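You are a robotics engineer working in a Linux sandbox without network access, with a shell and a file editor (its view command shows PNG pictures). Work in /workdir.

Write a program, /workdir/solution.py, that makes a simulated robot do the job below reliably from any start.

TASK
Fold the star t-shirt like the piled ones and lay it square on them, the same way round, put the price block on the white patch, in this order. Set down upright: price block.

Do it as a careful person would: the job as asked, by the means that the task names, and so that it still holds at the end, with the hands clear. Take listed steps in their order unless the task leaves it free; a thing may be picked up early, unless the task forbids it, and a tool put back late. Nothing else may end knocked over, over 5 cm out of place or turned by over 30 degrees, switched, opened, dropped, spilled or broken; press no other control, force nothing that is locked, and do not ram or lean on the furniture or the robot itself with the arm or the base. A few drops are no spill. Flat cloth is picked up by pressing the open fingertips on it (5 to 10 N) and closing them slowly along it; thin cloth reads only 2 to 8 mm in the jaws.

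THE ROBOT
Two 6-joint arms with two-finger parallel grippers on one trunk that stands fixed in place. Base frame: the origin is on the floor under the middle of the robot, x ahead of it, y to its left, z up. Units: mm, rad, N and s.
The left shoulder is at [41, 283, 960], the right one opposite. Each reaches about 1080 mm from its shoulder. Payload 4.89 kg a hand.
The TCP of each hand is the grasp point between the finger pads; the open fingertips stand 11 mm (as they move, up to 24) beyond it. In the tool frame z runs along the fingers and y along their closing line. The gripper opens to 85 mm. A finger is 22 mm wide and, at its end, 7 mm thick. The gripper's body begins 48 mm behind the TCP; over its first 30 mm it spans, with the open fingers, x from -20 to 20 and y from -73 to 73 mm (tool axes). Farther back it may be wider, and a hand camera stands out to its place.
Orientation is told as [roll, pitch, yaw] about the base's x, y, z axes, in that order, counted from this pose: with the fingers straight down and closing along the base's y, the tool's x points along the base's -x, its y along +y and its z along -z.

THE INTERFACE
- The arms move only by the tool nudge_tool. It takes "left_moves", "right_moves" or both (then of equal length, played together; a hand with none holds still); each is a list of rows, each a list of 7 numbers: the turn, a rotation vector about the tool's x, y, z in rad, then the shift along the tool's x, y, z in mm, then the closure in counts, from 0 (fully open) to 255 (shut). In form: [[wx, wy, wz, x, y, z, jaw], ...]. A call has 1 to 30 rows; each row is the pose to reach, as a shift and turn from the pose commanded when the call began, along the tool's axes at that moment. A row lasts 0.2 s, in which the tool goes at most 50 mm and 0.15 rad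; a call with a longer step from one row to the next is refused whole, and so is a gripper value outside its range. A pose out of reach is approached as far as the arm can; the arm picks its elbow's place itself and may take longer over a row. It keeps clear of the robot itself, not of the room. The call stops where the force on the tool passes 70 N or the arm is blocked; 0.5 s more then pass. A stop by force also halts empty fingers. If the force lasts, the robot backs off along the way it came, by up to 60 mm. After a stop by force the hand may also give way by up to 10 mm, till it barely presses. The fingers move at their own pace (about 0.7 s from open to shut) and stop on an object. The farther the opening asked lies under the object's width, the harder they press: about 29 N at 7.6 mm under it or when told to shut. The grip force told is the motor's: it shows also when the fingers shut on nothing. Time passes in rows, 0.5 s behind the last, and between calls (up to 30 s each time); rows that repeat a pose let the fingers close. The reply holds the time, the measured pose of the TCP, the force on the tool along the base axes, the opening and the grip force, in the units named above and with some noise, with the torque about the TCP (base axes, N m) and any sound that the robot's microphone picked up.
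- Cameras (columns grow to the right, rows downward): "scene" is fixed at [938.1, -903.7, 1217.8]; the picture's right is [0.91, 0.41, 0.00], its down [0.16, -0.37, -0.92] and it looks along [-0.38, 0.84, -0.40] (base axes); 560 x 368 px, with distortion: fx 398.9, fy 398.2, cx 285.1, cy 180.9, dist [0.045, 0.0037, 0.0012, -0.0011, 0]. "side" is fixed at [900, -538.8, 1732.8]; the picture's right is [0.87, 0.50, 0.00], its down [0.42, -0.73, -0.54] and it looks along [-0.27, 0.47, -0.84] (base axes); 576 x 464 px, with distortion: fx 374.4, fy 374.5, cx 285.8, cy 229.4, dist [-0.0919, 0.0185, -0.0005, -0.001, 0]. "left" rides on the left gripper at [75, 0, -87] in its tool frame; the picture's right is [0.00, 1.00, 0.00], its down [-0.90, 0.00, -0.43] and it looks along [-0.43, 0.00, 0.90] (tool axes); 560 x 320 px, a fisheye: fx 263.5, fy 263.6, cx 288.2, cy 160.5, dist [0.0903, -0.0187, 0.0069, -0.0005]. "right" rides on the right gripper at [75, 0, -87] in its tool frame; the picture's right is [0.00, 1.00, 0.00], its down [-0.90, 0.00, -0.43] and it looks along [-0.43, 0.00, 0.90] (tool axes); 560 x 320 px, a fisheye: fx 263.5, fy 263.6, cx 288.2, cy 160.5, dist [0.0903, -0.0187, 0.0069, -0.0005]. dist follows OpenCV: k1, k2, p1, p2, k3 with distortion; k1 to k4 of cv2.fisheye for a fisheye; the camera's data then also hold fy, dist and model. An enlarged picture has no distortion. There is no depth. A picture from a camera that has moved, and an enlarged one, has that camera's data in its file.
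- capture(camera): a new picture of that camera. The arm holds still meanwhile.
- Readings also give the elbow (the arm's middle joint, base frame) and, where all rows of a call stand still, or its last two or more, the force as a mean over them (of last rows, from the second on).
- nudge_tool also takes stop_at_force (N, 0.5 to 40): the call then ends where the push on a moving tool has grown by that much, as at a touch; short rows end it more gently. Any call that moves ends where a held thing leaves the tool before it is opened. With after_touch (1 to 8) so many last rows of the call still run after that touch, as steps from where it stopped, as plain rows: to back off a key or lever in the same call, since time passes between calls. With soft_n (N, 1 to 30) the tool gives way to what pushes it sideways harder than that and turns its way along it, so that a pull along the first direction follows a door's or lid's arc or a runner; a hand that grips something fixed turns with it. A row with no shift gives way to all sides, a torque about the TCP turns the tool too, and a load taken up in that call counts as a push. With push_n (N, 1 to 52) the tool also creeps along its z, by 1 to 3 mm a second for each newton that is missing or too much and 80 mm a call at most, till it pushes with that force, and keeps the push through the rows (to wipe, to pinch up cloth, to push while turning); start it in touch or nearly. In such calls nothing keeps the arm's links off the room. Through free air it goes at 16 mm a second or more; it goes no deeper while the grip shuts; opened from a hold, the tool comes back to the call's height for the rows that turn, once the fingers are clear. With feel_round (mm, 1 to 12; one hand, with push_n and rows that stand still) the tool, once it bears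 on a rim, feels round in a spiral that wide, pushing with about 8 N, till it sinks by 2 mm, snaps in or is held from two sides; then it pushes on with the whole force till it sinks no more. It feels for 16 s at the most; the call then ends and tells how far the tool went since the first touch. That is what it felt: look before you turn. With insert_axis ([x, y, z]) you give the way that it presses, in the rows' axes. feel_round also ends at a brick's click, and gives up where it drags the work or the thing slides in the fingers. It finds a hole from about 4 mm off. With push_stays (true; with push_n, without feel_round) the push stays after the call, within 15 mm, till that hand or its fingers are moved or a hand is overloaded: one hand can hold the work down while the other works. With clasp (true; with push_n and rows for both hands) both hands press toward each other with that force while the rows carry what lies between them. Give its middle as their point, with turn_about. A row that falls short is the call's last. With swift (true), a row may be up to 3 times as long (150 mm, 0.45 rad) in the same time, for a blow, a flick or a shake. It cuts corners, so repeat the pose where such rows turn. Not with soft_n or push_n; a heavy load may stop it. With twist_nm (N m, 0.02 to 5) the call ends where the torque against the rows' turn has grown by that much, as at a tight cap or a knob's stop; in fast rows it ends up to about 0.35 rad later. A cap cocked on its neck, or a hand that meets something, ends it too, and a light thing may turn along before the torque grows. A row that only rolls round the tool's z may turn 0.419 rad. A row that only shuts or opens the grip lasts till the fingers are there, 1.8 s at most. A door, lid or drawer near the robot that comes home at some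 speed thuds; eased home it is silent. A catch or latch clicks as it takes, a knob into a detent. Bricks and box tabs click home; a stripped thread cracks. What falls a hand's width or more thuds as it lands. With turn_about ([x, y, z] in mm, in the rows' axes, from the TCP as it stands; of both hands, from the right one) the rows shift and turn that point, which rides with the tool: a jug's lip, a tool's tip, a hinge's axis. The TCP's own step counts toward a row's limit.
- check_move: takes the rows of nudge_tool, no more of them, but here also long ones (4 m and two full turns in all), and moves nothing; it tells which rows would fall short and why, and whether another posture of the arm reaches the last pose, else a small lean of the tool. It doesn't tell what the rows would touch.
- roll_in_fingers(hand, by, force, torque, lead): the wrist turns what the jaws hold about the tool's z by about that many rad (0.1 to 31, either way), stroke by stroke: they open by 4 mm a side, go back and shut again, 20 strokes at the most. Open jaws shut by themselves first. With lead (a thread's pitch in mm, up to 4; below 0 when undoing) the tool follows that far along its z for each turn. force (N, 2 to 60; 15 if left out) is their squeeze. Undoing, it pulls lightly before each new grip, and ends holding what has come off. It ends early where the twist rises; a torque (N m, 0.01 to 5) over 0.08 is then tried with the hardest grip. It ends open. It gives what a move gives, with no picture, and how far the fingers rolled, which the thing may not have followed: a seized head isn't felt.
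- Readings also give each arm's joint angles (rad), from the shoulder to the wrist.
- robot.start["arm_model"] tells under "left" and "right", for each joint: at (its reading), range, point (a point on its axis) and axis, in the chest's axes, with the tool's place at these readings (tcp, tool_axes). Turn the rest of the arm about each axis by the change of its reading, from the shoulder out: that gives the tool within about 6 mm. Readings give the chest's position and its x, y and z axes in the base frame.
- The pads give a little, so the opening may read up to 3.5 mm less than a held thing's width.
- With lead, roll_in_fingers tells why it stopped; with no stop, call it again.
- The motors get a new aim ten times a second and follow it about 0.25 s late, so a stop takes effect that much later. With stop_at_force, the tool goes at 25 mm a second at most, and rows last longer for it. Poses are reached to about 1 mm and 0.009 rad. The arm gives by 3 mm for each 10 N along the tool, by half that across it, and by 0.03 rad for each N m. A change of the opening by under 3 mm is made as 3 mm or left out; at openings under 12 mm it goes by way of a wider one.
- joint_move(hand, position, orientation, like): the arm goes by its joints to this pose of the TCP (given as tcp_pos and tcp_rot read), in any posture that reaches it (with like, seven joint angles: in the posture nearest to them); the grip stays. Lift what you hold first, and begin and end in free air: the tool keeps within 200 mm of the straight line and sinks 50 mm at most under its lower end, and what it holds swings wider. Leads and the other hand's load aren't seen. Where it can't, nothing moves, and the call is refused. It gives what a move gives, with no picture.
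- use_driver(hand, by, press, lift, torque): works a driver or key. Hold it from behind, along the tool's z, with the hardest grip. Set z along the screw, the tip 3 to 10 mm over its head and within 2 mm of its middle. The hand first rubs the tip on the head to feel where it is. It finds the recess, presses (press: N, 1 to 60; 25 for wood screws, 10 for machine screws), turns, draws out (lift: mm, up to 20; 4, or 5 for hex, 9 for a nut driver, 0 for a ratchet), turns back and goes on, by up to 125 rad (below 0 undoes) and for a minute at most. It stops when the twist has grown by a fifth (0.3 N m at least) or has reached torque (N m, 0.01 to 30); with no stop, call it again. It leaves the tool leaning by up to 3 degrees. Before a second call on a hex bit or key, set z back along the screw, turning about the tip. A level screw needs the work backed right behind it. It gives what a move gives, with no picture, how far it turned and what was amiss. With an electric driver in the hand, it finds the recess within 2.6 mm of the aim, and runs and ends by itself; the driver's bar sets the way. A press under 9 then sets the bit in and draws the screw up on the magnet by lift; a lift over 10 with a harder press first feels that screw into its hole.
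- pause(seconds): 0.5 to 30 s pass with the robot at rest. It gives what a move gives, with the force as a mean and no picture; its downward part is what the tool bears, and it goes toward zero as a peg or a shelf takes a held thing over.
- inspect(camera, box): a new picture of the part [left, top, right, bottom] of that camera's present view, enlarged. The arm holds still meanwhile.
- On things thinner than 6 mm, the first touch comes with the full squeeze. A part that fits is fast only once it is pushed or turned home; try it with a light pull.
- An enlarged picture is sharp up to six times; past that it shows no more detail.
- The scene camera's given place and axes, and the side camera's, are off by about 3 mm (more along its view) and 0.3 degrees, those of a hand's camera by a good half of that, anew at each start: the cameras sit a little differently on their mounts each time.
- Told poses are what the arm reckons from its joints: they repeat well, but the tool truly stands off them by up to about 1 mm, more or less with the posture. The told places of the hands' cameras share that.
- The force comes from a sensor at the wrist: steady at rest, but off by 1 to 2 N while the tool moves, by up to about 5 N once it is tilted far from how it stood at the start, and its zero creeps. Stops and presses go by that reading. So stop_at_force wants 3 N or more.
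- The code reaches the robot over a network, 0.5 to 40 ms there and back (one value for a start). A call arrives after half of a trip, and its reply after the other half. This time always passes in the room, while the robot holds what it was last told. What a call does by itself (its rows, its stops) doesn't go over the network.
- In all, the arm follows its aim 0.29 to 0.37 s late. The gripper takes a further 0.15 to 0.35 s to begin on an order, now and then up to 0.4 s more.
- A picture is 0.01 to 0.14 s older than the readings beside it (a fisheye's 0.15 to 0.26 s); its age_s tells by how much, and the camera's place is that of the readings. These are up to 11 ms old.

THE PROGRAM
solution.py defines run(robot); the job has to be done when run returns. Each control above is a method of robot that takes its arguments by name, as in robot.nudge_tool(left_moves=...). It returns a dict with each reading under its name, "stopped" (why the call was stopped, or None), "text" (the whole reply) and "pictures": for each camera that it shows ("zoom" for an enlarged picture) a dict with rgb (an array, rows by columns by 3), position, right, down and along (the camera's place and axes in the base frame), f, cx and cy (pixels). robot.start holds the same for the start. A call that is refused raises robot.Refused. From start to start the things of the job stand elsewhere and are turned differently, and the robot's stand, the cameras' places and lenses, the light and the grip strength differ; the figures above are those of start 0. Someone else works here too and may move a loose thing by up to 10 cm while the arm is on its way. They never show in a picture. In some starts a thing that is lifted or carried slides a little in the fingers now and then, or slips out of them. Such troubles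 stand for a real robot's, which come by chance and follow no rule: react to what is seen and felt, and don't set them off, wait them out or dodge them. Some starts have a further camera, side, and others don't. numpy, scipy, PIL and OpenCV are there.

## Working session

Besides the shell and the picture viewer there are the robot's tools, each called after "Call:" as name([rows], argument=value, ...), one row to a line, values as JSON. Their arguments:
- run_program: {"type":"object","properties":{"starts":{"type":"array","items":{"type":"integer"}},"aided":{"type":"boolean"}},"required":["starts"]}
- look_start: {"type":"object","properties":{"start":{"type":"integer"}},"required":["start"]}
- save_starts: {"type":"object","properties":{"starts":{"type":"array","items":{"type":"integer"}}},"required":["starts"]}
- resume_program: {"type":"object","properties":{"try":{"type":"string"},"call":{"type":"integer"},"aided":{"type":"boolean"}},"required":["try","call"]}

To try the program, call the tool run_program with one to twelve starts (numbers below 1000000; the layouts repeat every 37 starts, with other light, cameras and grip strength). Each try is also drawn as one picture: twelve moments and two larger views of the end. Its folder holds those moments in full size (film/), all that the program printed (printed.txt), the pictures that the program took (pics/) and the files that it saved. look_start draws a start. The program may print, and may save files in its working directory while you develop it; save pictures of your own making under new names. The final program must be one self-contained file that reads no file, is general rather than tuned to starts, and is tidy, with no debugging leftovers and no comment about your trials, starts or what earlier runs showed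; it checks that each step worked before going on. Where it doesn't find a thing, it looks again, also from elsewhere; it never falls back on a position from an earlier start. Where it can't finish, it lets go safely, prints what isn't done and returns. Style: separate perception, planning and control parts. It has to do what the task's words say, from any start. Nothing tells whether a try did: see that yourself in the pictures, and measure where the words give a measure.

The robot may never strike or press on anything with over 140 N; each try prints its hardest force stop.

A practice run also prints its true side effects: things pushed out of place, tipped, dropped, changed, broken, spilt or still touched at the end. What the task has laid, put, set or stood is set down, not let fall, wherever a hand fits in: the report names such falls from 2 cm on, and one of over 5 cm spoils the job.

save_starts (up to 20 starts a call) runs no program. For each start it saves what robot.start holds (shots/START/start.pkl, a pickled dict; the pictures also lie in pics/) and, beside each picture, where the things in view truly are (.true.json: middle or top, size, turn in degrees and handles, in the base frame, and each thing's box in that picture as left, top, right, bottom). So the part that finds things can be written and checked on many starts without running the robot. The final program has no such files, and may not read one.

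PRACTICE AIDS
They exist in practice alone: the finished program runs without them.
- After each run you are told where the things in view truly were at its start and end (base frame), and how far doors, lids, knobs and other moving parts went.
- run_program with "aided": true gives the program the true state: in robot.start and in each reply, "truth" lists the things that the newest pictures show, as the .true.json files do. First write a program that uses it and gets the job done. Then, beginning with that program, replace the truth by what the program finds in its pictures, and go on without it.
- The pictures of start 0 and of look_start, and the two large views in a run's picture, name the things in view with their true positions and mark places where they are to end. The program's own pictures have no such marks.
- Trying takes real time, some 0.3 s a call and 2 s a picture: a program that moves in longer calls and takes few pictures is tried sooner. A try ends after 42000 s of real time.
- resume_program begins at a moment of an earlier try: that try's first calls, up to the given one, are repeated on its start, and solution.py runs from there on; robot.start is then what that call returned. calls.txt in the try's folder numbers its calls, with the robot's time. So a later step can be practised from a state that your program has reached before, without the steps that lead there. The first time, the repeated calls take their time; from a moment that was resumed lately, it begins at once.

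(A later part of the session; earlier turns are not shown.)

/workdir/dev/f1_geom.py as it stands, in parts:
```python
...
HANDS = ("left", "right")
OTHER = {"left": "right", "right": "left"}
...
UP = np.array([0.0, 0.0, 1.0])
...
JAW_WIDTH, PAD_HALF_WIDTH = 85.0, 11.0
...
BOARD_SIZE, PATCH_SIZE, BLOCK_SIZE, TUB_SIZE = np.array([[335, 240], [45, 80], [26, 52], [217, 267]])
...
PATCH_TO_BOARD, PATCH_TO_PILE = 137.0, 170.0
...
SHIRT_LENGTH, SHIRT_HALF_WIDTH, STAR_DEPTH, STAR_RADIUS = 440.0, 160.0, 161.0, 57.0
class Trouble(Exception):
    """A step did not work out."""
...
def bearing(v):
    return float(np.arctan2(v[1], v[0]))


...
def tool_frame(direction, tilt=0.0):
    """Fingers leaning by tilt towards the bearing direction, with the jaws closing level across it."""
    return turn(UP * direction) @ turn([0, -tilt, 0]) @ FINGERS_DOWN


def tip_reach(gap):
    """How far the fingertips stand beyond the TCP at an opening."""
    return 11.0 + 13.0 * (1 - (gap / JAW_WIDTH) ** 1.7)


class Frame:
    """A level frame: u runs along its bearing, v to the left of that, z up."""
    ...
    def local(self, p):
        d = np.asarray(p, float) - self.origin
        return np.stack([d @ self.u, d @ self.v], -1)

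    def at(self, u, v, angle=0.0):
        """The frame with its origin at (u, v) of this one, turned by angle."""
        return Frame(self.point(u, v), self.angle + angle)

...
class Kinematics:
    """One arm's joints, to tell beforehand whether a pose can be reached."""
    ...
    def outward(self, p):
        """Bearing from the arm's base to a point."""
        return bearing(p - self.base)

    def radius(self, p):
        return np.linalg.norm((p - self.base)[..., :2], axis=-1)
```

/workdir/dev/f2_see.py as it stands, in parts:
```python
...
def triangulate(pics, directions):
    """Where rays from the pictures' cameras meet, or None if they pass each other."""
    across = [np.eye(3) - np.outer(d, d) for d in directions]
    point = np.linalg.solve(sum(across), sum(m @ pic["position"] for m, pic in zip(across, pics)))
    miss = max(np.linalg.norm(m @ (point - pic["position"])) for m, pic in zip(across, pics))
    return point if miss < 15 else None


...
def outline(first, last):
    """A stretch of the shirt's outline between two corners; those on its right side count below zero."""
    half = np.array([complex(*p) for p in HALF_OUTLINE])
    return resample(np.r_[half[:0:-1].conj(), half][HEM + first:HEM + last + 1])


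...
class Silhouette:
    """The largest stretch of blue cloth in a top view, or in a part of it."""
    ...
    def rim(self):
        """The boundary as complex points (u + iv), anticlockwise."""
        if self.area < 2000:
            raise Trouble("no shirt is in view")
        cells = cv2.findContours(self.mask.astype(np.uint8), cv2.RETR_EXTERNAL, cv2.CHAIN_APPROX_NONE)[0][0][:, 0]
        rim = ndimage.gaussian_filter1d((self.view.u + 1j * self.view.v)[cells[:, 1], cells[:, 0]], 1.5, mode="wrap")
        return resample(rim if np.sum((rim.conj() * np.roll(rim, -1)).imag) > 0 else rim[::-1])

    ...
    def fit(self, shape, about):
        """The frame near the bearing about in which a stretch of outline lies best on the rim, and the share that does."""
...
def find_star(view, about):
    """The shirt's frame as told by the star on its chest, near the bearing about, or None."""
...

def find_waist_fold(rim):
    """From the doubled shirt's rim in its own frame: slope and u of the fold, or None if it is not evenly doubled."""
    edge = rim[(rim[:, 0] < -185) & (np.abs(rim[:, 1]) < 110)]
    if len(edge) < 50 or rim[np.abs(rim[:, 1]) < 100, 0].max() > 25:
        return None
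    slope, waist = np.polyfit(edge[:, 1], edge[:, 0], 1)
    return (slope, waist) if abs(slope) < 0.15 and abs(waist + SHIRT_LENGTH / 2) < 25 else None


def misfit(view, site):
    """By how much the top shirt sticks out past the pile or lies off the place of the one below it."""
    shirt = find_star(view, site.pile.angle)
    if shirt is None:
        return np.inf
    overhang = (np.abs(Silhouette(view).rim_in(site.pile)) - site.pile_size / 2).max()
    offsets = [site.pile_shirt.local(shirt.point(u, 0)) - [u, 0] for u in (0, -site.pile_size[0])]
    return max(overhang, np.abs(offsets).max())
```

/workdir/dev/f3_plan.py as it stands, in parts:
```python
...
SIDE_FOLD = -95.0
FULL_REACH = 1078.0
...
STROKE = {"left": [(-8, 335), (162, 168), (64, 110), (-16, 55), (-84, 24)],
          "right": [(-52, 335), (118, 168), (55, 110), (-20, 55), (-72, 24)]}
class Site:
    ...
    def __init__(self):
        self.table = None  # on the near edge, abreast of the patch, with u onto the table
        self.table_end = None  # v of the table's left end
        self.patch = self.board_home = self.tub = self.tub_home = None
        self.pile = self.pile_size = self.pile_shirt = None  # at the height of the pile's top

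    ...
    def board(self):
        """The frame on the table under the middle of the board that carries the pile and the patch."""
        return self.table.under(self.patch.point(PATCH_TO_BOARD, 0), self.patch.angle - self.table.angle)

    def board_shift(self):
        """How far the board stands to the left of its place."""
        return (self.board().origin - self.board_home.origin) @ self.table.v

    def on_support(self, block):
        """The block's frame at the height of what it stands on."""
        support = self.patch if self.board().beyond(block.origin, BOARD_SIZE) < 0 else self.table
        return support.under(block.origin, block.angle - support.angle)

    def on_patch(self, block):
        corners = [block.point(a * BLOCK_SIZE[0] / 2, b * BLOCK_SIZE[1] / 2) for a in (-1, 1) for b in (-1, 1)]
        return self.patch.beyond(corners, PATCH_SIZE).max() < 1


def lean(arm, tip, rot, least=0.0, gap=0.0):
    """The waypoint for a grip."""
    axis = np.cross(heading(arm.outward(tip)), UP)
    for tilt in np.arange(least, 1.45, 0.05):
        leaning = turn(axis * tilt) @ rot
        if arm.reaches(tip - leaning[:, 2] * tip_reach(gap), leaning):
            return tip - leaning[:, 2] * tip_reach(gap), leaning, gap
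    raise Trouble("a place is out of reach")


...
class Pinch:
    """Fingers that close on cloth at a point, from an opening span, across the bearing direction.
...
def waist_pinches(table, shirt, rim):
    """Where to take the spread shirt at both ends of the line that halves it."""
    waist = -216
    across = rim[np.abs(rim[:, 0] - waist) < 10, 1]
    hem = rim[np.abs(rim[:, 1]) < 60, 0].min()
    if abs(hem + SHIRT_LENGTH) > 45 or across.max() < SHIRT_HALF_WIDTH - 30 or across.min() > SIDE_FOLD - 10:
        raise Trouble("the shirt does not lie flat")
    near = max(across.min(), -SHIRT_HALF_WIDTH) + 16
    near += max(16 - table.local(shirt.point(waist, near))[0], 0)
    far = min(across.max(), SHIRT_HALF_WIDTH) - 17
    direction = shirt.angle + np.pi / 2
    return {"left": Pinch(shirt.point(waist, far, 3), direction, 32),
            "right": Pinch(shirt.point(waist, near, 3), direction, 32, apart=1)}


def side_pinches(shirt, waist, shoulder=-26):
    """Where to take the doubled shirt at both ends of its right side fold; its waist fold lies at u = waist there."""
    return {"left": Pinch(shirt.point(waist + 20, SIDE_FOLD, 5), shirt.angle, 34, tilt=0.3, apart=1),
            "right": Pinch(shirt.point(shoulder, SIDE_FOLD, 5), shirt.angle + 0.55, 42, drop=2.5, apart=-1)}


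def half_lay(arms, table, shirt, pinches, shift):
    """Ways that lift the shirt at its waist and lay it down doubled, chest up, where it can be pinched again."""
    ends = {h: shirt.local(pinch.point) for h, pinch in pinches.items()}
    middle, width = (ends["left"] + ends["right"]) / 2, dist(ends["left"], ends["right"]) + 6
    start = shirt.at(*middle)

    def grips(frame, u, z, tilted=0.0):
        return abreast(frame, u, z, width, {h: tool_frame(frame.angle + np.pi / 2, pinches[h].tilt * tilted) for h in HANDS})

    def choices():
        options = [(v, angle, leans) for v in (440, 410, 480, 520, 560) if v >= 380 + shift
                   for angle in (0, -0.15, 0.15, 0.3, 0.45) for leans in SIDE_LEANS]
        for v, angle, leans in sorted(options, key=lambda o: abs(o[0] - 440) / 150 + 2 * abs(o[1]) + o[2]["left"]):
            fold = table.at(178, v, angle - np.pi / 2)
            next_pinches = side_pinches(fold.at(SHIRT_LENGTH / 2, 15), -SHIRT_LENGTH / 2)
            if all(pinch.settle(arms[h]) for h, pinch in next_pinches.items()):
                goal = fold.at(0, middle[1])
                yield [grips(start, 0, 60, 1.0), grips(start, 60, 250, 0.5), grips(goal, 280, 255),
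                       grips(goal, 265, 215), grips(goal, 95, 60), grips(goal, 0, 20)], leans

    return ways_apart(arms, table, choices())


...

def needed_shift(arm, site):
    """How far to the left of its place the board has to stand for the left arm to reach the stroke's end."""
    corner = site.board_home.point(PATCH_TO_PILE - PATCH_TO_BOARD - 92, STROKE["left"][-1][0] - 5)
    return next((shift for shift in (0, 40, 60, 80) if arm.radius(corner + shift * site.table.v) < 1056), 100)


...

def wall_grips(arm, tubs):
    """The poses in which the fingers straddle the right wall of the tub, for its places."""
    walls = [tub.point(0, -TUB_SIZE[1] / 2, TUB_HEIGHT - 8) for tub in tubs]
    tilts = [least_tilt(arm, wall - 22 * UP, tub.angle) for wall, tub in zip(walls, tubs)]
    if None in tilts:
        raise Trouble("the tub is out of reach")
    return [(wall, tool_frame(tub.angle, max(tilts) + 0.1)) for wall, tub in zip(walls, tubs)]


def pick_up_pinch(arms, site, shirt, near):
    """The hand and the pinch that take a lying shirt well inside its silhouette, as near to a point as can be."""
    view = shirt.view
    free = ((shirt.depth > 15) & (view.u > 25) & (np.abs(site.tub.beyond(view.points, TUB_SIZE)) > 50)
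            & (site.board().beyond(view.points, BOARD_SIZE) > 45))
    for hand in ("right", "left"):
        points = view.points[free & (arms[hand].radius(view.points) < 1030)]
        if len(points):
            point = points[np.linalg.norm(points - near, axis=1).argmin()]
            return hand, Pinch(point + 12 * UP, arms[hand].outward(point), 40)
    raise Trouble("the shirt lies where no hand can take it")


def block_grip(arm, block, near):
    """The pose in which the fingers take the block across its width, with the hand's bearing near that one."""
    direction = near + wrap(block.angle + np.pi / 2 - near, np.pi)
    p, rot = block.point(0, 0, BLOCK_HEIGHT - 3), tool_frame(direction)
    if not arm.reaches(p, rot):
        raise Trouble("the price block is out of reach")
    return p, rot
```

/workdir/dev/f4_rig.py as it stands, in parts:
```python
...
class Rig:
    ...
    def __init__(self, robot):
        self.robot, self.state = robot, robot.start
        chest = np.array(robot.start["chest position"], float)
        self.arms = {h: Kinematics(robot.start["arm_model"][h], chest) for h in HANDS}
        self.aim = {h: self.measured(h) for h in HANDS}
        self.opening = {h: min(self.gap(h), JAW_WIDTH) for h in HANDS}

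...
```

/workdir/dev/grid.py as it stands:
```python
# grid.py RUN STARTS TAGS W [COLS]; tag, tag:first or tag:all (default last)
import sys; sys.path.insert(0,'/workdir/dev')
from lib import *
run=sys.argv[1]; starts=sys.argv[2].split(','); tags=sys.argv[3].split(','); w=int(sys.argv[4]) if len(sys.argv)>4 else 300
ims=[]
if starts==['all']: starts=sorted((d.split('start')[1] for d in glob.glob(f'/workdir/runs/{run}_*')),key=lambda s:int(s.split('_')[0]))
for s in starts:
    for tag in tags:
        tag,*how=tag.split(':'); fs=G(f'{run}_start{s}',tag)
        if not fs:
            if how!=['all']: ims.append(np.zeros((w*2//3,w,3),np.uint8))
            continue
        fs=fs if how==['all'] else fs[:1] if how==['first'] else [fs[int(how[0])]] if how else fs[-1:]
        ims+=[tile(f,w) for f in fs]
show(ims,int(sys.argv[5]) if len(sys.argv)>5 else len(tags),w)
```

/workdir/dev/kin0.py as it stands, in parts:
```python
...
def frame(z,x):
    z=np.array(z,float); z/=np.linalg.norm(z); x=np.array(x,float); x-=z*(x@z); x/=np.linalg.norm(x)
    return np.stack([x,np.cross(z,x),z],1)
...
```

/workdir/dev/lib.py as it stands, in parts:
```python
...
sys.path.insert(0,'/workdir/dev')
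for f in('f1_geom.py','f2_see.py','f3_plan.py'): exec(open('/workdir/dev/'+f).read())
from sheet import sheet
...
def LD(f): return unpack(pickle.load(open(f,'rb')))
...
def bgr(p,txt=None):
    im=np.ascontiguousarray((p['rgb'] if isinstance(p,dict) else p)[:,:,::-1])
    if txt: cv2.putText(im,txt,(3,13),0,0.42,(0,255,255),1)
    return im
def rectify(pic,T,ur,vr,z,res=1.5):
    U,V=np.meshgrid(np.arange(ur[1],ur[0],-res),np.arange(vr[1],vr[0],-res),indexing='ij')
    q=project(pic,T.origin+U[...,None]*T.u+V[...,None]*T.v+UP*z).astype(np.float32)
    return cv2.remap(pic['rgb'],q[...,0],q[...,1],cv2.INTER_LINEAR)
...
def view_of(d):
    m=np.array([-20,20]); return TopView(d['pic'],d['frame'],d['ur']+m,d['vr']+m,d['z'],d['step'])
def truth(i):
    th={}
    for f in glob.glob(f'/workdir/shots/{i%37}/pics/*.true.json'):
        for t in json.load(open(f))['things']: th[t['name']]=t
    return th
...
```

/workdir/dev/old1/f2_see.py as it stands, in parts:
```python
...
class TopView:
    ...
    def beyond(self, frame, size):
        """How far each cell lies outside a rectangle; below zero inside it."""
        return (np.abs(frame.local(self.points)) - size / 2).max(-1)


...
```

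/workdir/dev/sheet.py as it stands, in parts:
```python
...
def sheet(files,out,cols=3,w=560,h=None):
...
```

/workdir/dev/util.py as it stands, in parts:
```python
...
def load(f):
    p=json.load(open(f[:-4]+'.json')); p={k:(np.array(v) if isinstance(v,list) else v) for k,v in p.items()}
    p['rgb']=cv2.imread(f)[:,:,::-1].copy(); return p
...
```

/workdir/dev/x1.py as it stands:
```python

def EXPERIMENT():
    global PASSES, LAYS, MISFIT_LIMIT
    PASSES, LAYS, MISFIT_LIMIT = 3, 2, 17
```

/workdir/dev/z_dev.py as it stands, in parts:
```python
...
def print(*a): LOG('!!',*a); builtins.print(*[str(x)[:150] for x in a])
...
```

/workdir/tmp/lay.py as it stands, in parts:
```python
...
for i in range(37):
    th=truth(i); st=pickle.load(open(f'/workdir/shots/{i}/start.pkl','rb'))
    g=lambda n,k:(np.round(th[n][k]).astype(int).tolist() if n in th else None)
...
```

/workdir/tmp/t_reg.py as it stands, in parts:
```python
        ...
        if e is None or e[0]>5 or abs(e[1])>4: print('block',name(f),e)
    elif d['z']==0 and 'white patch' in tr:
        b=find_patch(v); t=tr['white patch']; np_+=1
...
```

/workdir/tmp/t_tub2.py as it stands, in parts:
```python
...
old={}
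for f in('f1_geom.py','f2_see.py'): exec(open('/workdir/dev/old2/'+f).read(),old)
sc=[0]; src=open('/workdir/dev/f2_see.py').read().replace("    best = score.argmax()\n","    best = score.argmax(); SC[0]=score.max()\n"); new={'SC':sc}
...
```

View /workdir/tmp/s.jpg

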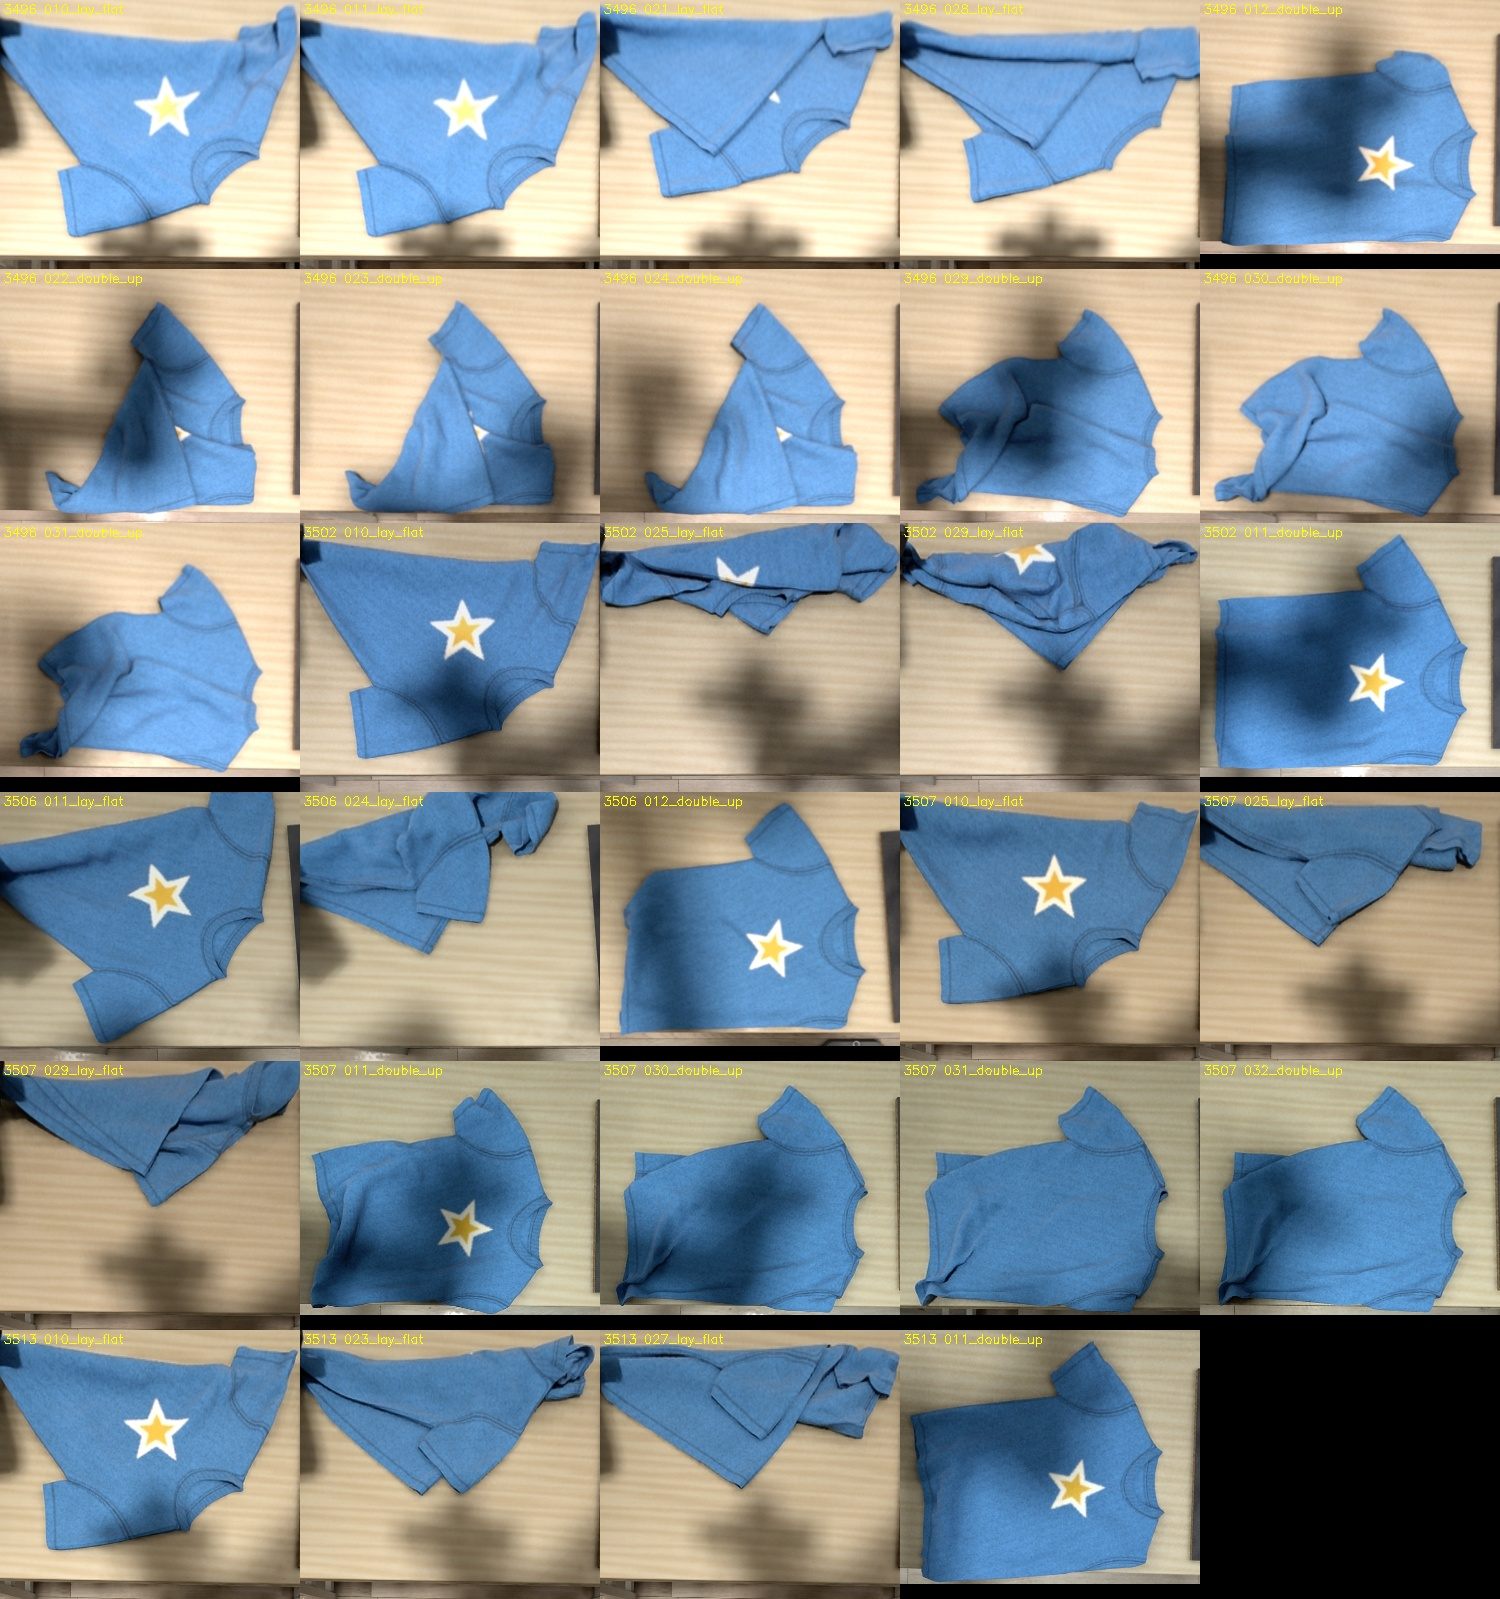

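```bash
cd /workdir; grep -h "^TIP" runs/025*/log.txt | awk '{print}' | cut -c1-120 | head -44; for s in 3496 3498 3507 3491 3481; do echo $s; grep -A6 "== lay_on_pile" runs/025_start$s/log.txt | grep "truth\|seek the star" | tail -2| cut -c1-200; done; python3 dev/grid.py 025 all lay_on_pile:1 300 4
```

```text
TIP 3 [-11.9, -13.3, -2.8] 263 [184.2, 91.2, 119.2, 251.2]
TIP 1 [-10.3, 4.0, 3.2] 461 [288.2, 461.2, 436.2, 15.2]
TIP 3 [-11.2, -4.6, -5.5] 244 [181.5, 93.5, 115.5, 236.5]
TIP 1 [-0.4, -5.8, 0.5] 463 [293.5, 462.5, 425.5, 0.5]
TIP 2 [-71.4, -18.3, -13.5] 274 [-6.5, 125.5, 256.5, 131.5]
TIP 2 [-99.4, -22.5, -17.5] 281 [-5.5, 125.5, 256.5, 131.5]
TIP 2 [-20.8, -31.4, -13.5] 274 [-6.5, 125.5, 256.5, 131.5]
TIP 0 [12.6, 7.0, 5.5] 475 [479.5, 310.5, -2.5, 444.5]
TIP 3 [-12.8, -11.2, -7.6] 267 [189.4, 97.4, 114.4, 246.4]
TIP 1 [1.0, -0.1, 2.4] 460 [288.4, 460.4, 443.4, 1.4]
TIP 3 [-11.6, -13.6, -3.1] 257 [193.9, 93.9, 75.9, 246.9]
TIP 1 [-0.5, -1.7, 3.9] 453 [277.9, 453.9, 434.9, 16.9]
TIP 3 [-12.4, -10.7, -8.4] 272 [183.6, 88.6, 188.6, 249.6]
TIP 1 [-7.7, 0.4, 2.6] 462 [285.6, 460.6, 440.6, -1.4]
TIP 3 [-10.9, -4.0, -8.3] 247 [176.7, 86.7, 106.7, 237.7]
TIP 1 [-2.5, -0.9, 3.7] 468 [303.7, 469.7, 441.7, 5.7]
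TIP 1 [4.2, 0.4, 1.7] 450 [358.7, 451.7, 358.7, 81.7]
TIP 3 [8.9, 12.9, 3.7] 440 [234.7, 3.7, 264.7, 441.7]
TIP 0 [5.2, -4.3, 3.7] 424 [425.7, 347.7, 12.7, 306.7]
TIP 2 [9.0, 12.7, 1.7] 470 [6.7, 261.7, 471.7, 287.7]
TIP 3 [-17.1, -14.0, -11.3] 254 [180.7, 97.7, 199.7, 234.7]
TIP 1 [-3.0, 1.5, 2.7] 459 [293.7, 452.7, 437.7, 5.7]
TIP 3 [-13.2, -11.2, -3.2] 270 [182.8, 92.8, 109.8, 254.8]
TIP 1 [-1.8, 0.5, 0.8] 458 [283.8, 450.8, 442.8, 5.8]
TIP 2 [-71.0, -5.0, -12.2] 288 [41.8, 152.8, 273.8, 132.8]
TIP 3 [7.8, 16.0, -7.2] 461 [464.8, 301.8, 24.8, 450.8]
TIP 2 [-5.0, 13.7, -0.2] 338 [188.8, 299.8, 317.8, 172.8]
TIP 0 [54.6, 32.1, 7.8] 472 [469.8, 312.8, 7.8, 437.8]
TIP 3 [-4.4, -44.0, -8.2] 262 [188.8, 99.8, 116.8, 237.8]
TIP 3 [-2.2, -20.8, 0.8] 261 [195.8, 103.8, 117.8, 246.8]
TIP 1 [3.8, -1.5, 4.8] 461 [291.8, 462.8, 444.8, 13.8]
TIP 1 [25.4, -16.3, -14.2] 458 [390.8, 443.8, 297.8, 171.8]
TIP 3 [15.1, 2.1, 2.8] 456 [232.8, -18.2, 303.8, 456.8]
TIP 3 [-12.3, -11.1, -4.4] 259 [184.6, 90.6, 193.6, 237.6]
TIP 1 [-6.4, -3.3, 1.6] 453 [287.6, 451.6, 437.6, 11.6]
TIP 1 [-15.7, -12.3, -20.4] 466 [415.6, 445.6, 288.6, 192.6]
TIP 3 [14.2, 11.1, 4.6] 451 [249.6, -12.4, 293.6, 454.6]
TIP 0 [-19.7, 2.6, -14.4] 466 [447.6, 356.6, 118.6, 331.6]
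TIP 2 [-2.1, 68.1, -1.4] 422 [-9.4, 201.6, 420.6, 302.6]
TIP 3 [-8.6, -9.7, -6.2] 261 [193.8, 95.8, 81.8, 247.8]
TIP 1 [2.6, 1.4, 1.8] 457 [282.8, 451.8, 437.8, 3.8]
TIP 3 [-9.9, -14.9, -5.1] 265 [184.9, 103.9, 210.9, 244.9]
TIP 1 [-4.4, 6.4, 5.9] 455 [287.9, 451.9, 439.9, 3.9]
TIP 1 [-15.8, 8.5, -1.1] 414 [373.9, 412.9, 279.9, 160.9]
3496
   truth [[300, 233], [39, 324], [23, 337], [360, 320], [139, 245]] 0.48 top 30.0
seek the star [([834, 131, 740], -103.2), '']
3498
   truth [[346, 262], [42, 244], [2, 323], [352, 350], [182, 245]] 0.5 top 31.0
seek the star [([825, -47, 741], -91.3), '']
3507
   truth [[355, 313], [39, 280], [77, 384], [351, 389], [179, 299]] 0.49 top 29.0
seek the star [([870, 46, 741], -93.5), '']
3491
   truth [[343, 251], [45, 300], [56, 317], [358, 347], [172, 242]] 0.48 top 31.0
seek the star [([821, 63, 741], -91.3), '']
3481
   truth [[342, 262], [42, 258], [21, 324], [366, 352], [176, 246]] 0.5 top 33.0
seek the star [([768, -40, 741], -93.6), '']
```

View /workdir/tmp/s.jpg

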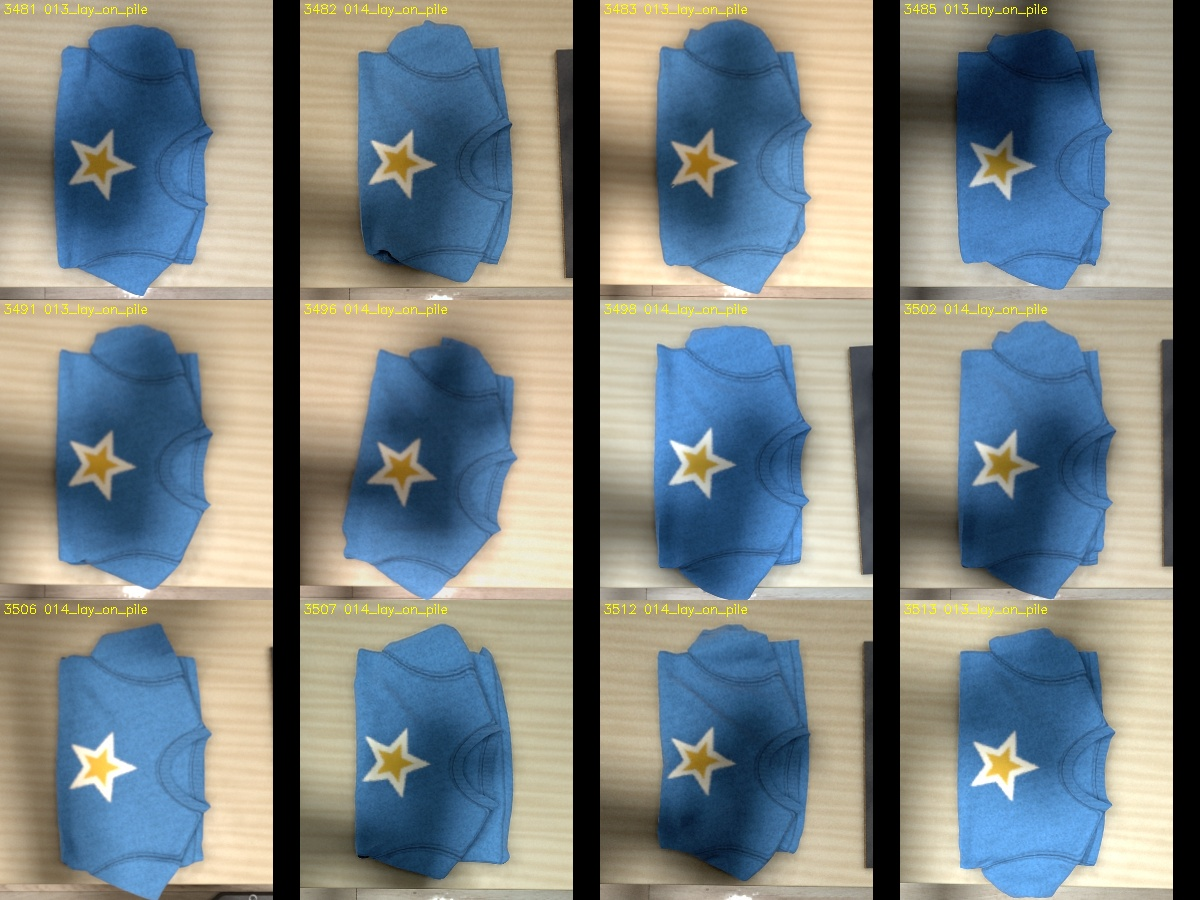

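```bash
cd /workdir; cat > tmp/t_face.py <<'EOF'
import sys; sys.path.insert(0,'/workdir/dev')
from lib import *
for run in sys.argv[1].split(','):
  for dd in sorted(glob.glob(f'/workdir/runs/{run}_*')):
    out=[]
    for f in sorted(glob.glob(dd+'/d/*.pkl')):
        tag=os.path.basename(f)[4:-4]
        if tag=='hang':
            d=pickle.load(open(f,'rb')); t=d['truth']
            if not t or d['tip'] is None: continue
            oc=np.array(t['own_corners']); taker='L' if d['pics'][-1]['position'][1]>d['top'][1] else 'R'
            i=int(np.linalg.norm(oc-d['tip'],axis=1).argmin()); n=np.cross(oc[1]-oc[3],oc[2]-oc[0]); w=(oc[2]-oc[0])[:2]
            out.append(f"{taker}{i}:{np.degrees(bearing(n)):.0f}/{np.linalg.norm(w):.0f}")
        elif tag in('lay_askew','lay_flat'):
            d=LD(f); v=view_of(d); T=d['T']; s=Silhouette(v); _,sb=s.fit(outline(-8,-1),T.angle-2.43); _,sc=s.fit(outline(1,8),T.angle+2.43)
            out.append(f"[{sb:.2f} {sc:.2f}{' *' if find_star(v,0) else ''}]")
        elif tag in('piled','pick_up'): out.append(tag[:3])
    print(dd[-4:],' '.join(out))
EOF
python3 tmp/t_face.py 022,023,025
```

```text
3404 pic R3:62/49 L2:-168/64 [0.58 0.85] pic R3:-137/139 [0.90 0.72 *] pil
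3405 pic R3:54/83 L2:-145/43 [0.53 0.68] pic R3:-41/14 [0.43 0.69] pic R3:11/76 [0.77 0.70] pic R2:178/71 [0.93 0.70]
3407 pic R3:-20/75 L1:92/96 [0.71 0.67] pic R3:-36/109 [0.60 0.38 *] pic R2:-129/77 [0.93 0.73] pic R3:72/113 [0.81 0.59]
3408 pic R3:51/90 L1:178/93 [0.98 0.71 *] pil
3413 pic R3:20/76 L1:150/87 [1.00 0.68 *] pil
3418 pic R3:72/109 L1:175/70 [0.97 0.68 *] pil
3421 pic R3:90/100 L1:39/89 [0.59 0.57] pic R3:-47/74 [0.50 0.49] pic R0:-102/44 R0:-127/68 L2:160/89 [0.53 0.93]
3423 pic R3:95/102 L2:-114/79 [0.67 0.82] pic R3:-79/80 [0.47 0.47] pic R0:-16/12 [0.64 0.69] pic R2:143/159 [0.42 0.42]
3425 pic R3:5/64 L2:77/73 [0.57 0.57] pic R3:-57/75 [0.74 0.74] pic R3:-104/83 [0.86 0.69] pic R0:132/46 [0.59 0.46]
3432 
3433 pic R3:72/92 L2:-125/103 [0.66 0.73] pic R0:166/91 [0.65 0.90] pic R2:-67/77 [0.93 0.70] pic R1:-155/106 [0.65 0.92]
3440 pic R3:17/91 L1:-139/72 [1.00 0.71 *] pil
3441 pic R3:57/89 L1:-75/79 [1.00 0.63 *] pil pic pic L1:1/71 R3:86/56 [1.00 0.73 *] pil
3442 pic R3:38/89 L1:175/102 [1.00 0.70 *] pil pic pic L2:129/19 L2:129/19 L2:129/20 L2:130/19 L2:129/19 L2:129/19 L2:129/20 L2:128/19
3444 
3455 pic R3:105/124 L1:-173/83 [0.97 0.69 *] pil
3458 pic R3:64/97 L1:-114/85 [1.00 0.62 *] pil pic pic L1:-112/93 R3:7/58 [0.62 0.65 *] pic R3:16/35 L1:133/116 [0.87 0.68]
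3459 pic R3:2/73 L1:-134/105 [1.00 0.63 *] pil pic pic L1:-97/79 R3:-77/71 [0.97 0.68 *] pil
3460 pic R3:-16/68 L1:-141/101 [1.00 0.68 *] pil pic pic L1:-97/23 R3:15/83 [0.73 0.66 *] pic R3:116/34 L1:46/9 [0.59 0.66 *]
3462 pic R3:98/131 L1:173/16 [1.00 0.68 *] pil pic pic L1:-88/92 R2:-161/116 [0.53 0.62] pic R1:-151/108 L3:79/71 L3:77/70 [0.69 0.66 *]
3467 pic R3:76/84 L1:162/107 L1:167/105 [0.97 0.72 *] pil pic pic L2:62/52 L2:62/52 L2:62/53 R0:126/41 [0.68 0.95 *] pic R0:-177/56 L2:39/94 [0.69 0.52]
3469 pic R3:-7/58 L1:-133/92 R3:119/53 R3:-76/32 R3:115/76 L1:81/88 [1.00 0.72 *] pil
3470 pic R3:90/116 L1:-157/28 [0.97 0.68 *] R3:91/107 [0.97 0.62 *] pil pic pic L2:0/19 L2:0/19 L2:0/20 R2:164/26 [0.59 0.79]
3474 pic R3:89/113 L2:155/104 [0.91 0.93] pic R1:-68/85 L3:104/78 [0.65 0.88] pic R1:79/39 L3:-135/135 [0.58 0.66]
3481 pic R3:97/100 L1:29/88 [0.99 0.70 *] pil
3482 pic R3:98/132 L1:173/83 [1.00 0.62 *] pic pic L2:89/40 L2:89/41 L2:89/40 R0:113/23 [0.72 0.93]
3483 pic R3:41/88 L1:86/61 [0.96 0.62 *] pil
3485 pic R3:59/97 L1:91/52 [1.00 0.62 *] pil
3491 pic R3:94/85 L1:20/87 [0.97 0.68 *] pil
3496 pic R3:108/119 L1:-160/49 [1.00 0.71 *] [0.94 0.69 *] pic L1:139/118 R3:51/114 [0.99 0.69] pic L0:100/38 R2:-139/16 [0.93 0.71]
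3498 pic R3:109/158 L1:173/130 [1.00 0.72 *] pil
3502 pic R3:84/105 L1:162/76 [1.00 0.72 *] pil pic pic L2:48/3 R3:-166/28 [0.47 0.44] pic L2:90/192 R0:-45/43 [0.71 0.70]
3506 pic R3:113/105 R3:132/118 L1:-164/86 [0.90 0.71 *] pil pic pic L1:-92/127 R3:-100/113 [0.61 0.65]
3507 pic R3:107/92 L1:-172/110 [1.00 0.68 *] pil pic pic L1:-137/132 R3:-114/151 [0.53 0.76] pic L0:117/93 R2:-108/56 [0.86 0.69 *]
3512 pic R3:50/104 L1:-172/98 [0.98 0.72 *] pil
3513 pic R3:96/129 L1:-177/110 [1.00 0.68 *] pil pic pic L1:-86/90 R3:-72/102 [0.59 0.76] pic L1:55/40 R3:-80/56 [0.65 0.78]
```

```bash
cd /workdir; python3 - <<'EOF'
import sys; sys.path.insert(0,'dev')
from lib import *
ims=[]
for i in (12,8,32):
    st=pickle.load(open(f'shots/{i}/start.pkl','rb')); th=truth(i); pa=th['white patch']; A=np.pi/4 if i!=12 else 0
    T=Frame([*pa['top'][:2],740],A).at(-60,0)
    print(i,{k:np.round(T.local(np.array(t.get('centre') or t.get('top')))).tolist() for k,t in th.items()},list(st['pictures']))
    for cam in ('scene','side'):
        if cam in st['pictures']:
            p=dict(st['pictures'][cam]); p.pop('model',0)
            im=bgr(rectify(p,T,(-150,750),(-600,1000),0,2.2),f'{i} {cam}')
            arms={h:Kinematics(st['arm_model'][h],np.array(st['chest position'])) for h in HANDS}
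            for h,c in (('left',(0,255,0)),('right',(0,0,255))):
                b=T.local(arms[h].base); cv2.circle(im,(int((1000-b[1])/2.2),int((750-b[0])/2.2)),int(1060/2.2),c,1)
            for v in range(-500,1000,100): cv2.putText(im,str(v),(int((1000-v)/2.2)-10,400),0,0.3,(255,255,255),1)
            ims.append(im)
sheet(ims,'tmp/s.jpg',2,730,410)
EOF
```

```text
12 {'blue star t-shirt': [184.0, 627.0], 'price block': [154.0, -218.0], 'white patch': [60.0, 0.0]} ['scene', 'right', 'left', 'side']
8 {'blue star t-shirt': [199.0, 636.0], 'price block': [173.0, -257.0], 'white patch': [60.0, 0.0], 'white tub': [192.0, 634.0], 'folded blue t-shirt': [242.0, 1.0], 'black stall board': [197.0, 1.0]} ['scene', 'right', 'left', 'side']
32 {'blue star t-shirt': [214.0, 646.0], 'price block': [150.0, -207.0], 'white patch': [60.0, 0.0], 'black stall board': [198.0, -1.0], 'folded blue t-shirt': [242.0, -1.0], 'white tub': [207.0, 646.0]} ['scene', 'right', 'left', 'side']
```

View /workdir/tmp/s.jpg

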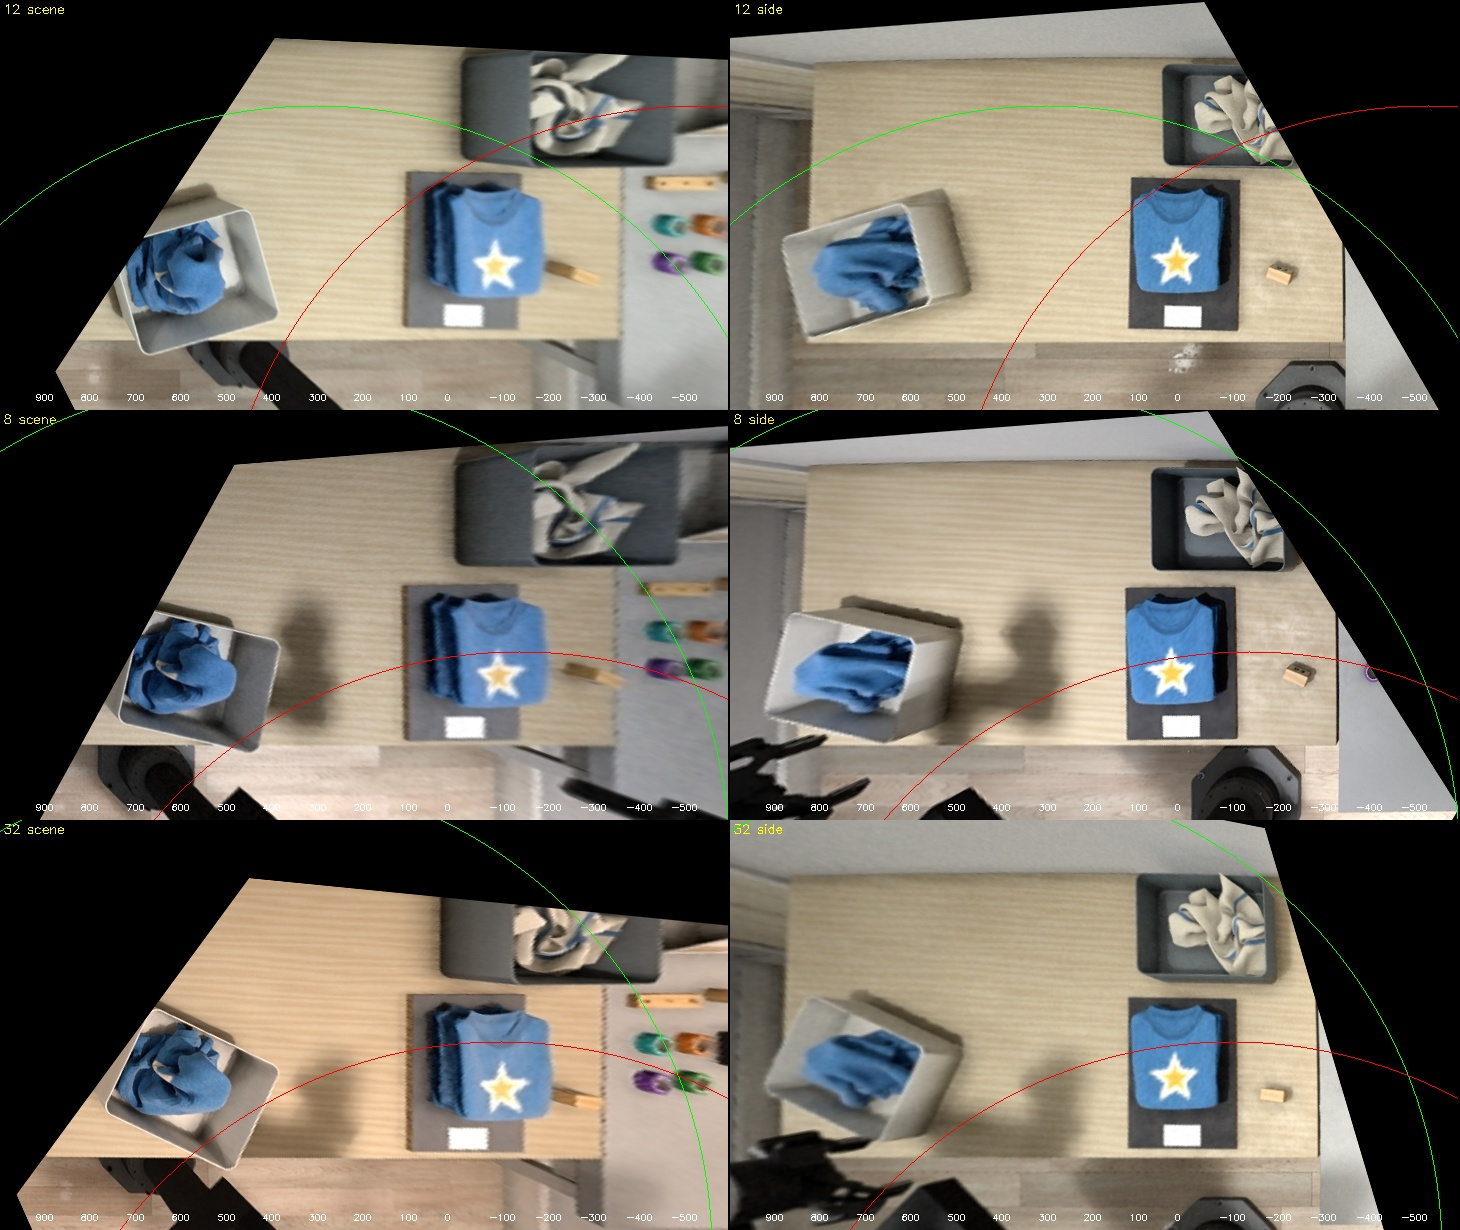

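```bash
cd /workdir/dev; mkdir -p old4; cp f*.py z_dev.py x1.py old4/; python3 - <<'EOF'
def sub(f,a,b,n=1):
    s=open(f).read(); assert s.count(a)==n,(f,a,s.count(a)); open(f,'w').write(s.replace(a,b))
def between(f,a,b,new):
    s=open(f).read(); i=s.index(a); j=s.index(b,i); open(f,'w').write(s[:i]+new+s[j:])
# planning
sub('f3_plan.py','''        self.table = None  # on the near edge, abreast of the patch, with u onto the table
''','''        self.table = None  # on the near edge, with u onto the table; the free room begins a half board to its left
''')
sub('f3_plan.py','''        self.patch = self.board_home = self.tub = self.tub_home = None
''','''        self.patch = self.board_home = self.board_aside = self.tub = self.tub_home = None
''')
between('f3_plan.py','    def board_shift(','    def on_support(','''    def board_to(self, goal):
        """How far the board has to go to the left to stand abreast of a frame."""
        return (goal.origin - self.board().origin) @ self.table.v

''')
between('f3_plan.py','    def on_patch(','def lean(','''
def stands_within(block, spot):
    """Whether the block stands wholly on a spot of the patch's size."""
    corners = [block.point(a * BLOCK_SIZE[0] / 2, b * BLOCK_SIZE[1] / 2) for a in (-1, 1) for b in (-1, 1)]
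    return spot.beyond(corners, PATCH_SIZE).max() < 1


''')
sub('f3_plan.py','    waist = -216\n','    waist = -218\n')
between('f3_plan.py','def needed_shift(','def wall_grips(','''def needed_room(arm, site):
    """How far to the right the board has to go for the right arm to reach the spread shirt and the pile's far end."""
    for room in (0, 100, 150):
        collar = site.pile.point(92, STROKE["right"][1][0] - room)
        if arm.radius(site.table.point(75, 390 - room)) < 1025 and arm.radius(collar) < FULL_REACH:
            return room
    raise Trouble("the right arm does not reach enough of the table")


def needed_shift(arm, site):
    """How far to the left the board has to go, once the shirt is doubled, for the left arm to reach the stroke's end."""
    corner = site.board_aside.point(PATCH_TO_PILE - PATCH_TO_BOARD - 92, STROKE["left"][-1][0] - 5)
    if arm.radius(corner) < 1040:
        return 0
    return next((shift for shift in (60, 80) if arm.radius(corner + shift * site.table.v) < 1025), 100)


def board_push(arms, board, distance):
    """The hand that pushes the board to the left by that much, its orientation, and its places before and after."""
    side = np.sign(distance)
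    rot, touch = tool_frame(board.angle + side * np.pi / 2, 0.2), -side * (BOARD_SIZE[1] / 2 + PAD_HALF_WIDTH)
    tips = np.array([board.point(15, v, 3) for v in (touch - 16 * side, touch + distance)])
    hand = "left" if side < 0 and arms["right"].radius(tips).max() > 980 else "right"
    rot = lean(arms[hand], max(tips, key=arms[hand].radius) + 20 * UP, rot)[1]
    return hand, rot, *(tips - rot[:, 2] * tip_reach(0))


''')
between('f3_plan.py','def pick_up_pinch(','def block_grip(','''def shoulder_grip(shirt, chest_up=True):
    """The hand and the point by which a lying shirt is best taken up anew: the right hand at its left shoulder."""
    return "right", shirt.point(-45, 100 if chest_up else -100)


def belly_grip(shirt, u):
    """The same for a shirt that lies smooth and chest up: the left hand below the star and to the right of it."""
    return "left", shirt.point(u, -70)


def pick_up_pinch(arms, site, shirt, first, near):
    """The hand and the pinch that take a lying shirt well inside its silhouette, as near to a point as can be."""
    view = shirt.view
    free = ((shirt.depth > 15) & (view.u > 25) & (np.abs(site.tub.beyond(view.points, TUB_SIZE)) > 50)
            & (site.board().beyond(view.points, BOARD_SIZE) > 45))
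    for hand in first, OTHER[first]:
        points = view.points[free & (arms[hand].radius(view.points) < 1030)]
        if len(points):
            point = points[np.linalg.norm(points - near, axis=1).argmin()]
            return hand, Pinch(point + 12 * UP, arms[hand].outward(point), 40)
    raise Trouble("the shirt lies where no hand can take it")


''')
between('f3_plan.py','def side_pinches(','def half_lay(','''def side_pinches(shirt, waist, shoulder=-26):
    """Where to take the doubled shirt on its right side fold: next to the waist, at u = waist, and at u = shoulder."""
    return {"left": Pinch(shirt.point(waist + 20, SIDE_FOLD, 5), shirt.angle, 34, tilt=0.3, apart=1),
            "right": Pinch(shirt.point(shoulder, SIDE_FOLD, 5), shirt.angle + 0.55, 42, drop=2.5, apart=-1)}


''')
# perception
between('f2_see.py','def find_waist_fold(','def misfit(','''def find_doubled(rim):
    """From the doubled shirt's rim in its own frame: u of the waist fold and of the open end, both on its right side.

    None if it is not evenly doubled."""
    edge = rim[(rim[:, 0] < -185) & (np.abs(rim[:, 1]) < 110)]
    if len(edge) < 50 or rim[np.abs(rim[:, 1]) < 100, 0].max() > 25:
        return None
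    slope, waist = np.polyfit(edge[:, 1], edge[:, 0], 1)
    if abs(slope) > 0.15 or abs(waist + SHIRT_LENGTH / 2) > 25:
        return None
    return waist + slope * SIDE_FOLD, rim[np.abs(rim[:, 1] + 112) < 11, 0].max(initial=-SHIRT_LENGTH)


''')
EOF
grep -n "waist" f3_plan.py f5_job.py; grep -n "SIDE_FOLD" f*.py
```

```text
f3_plan.py:188:def waist_pinches(table, shirt, rim):
f3_plan.py:190:    waist = -218
f3_plan.py:191:    across = rim[np.abs(rim[:, 0] - waist) < 10, 1]
f3_plan.py:196:    near += max(16 - table.local(shirt.point(waist, near))[0], 0)
f3_plan.py:199:    return {"left": Pinch(shirt.point(waist, far, 3), direction, 32),
f3_plan.py:200:            "right": Pinch(shirt.point(waist, near, 3), direction, 32, apart=1)}
f3_plan.py:203:def side_pinches(shirt, waist, shoulder=-26):
f3_plan.py:204:    """Where to take the doubled shirt on its right side fold: next to the waist, at u = waist, and at u = shoulder."""
f3_plan.py:205:    return {"left": Pinch(shirt.point(waist + 20, SIDE_FOLD, 5), shirt.angle, 34, tilt=0.3, apart=1),
f3_plan.py:210:    """Ways that lift the shirt at its waist and lay it down doubled, chest up, where it can be pinched again."""
f3_plan.py:232:def pile_lay(arms, site, shirt, pinches, waist):
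f3_plan.py:237:    goal = site.pile.at(shirt.local(start.origin)[0] - waist / 2 + 3, 0)
f5_job.py:290:            pinches = waist_pinches(table, shirt, rim)
f5_job.py:300:        raise Trouble("the fingers get no hold of the waist")
f5_job.py:308:            found, self.shoulder = find_waist_fold(rim), shirt.point(-45, 100)
f5_job.py:311:            slope, waist = found
f5_job.py:312:            pinches = side_pinches(shirt, waist + slope * SIDE_FOLD, shoulder)
f5_job.py:321:        rise, carry = pile_lay(self.arms, site, shirt, pinches, waist)
f2_see.py:290:    return waist + slope * SIDE_FOLD, rim[np.abs(rim[:, 1] + 112) < 11, 0].max(initial=-SHIRT_LENGTH)
f3_plan.py:9:SIDE_FOLD = -95.0
f3_plan.py:193:    if abs(hem + SHIRT_LENGTH) > 45 or across.max() < SHIRT_HALF_WIDTH - 30 or across.min() > SIDE_FOLD - 10:
f3_plan.py:205:    return {"left": Pinch(shirt.point(waist + 20, SIDE_FOLD, 5), shirt.angle, 34, tilt=0.3, apart=1),
f3_plan.py:206:            "right": Pinch(shirt.point(shoulder, SIDE_FOLD, 5), shirt.angle + 0.55, 42, drop=2.5, apart=-1)}
f5_job.py:312:            pinches = side_pinches(shirt, waist + slope * SIDE_FOLD, shoulder)
```

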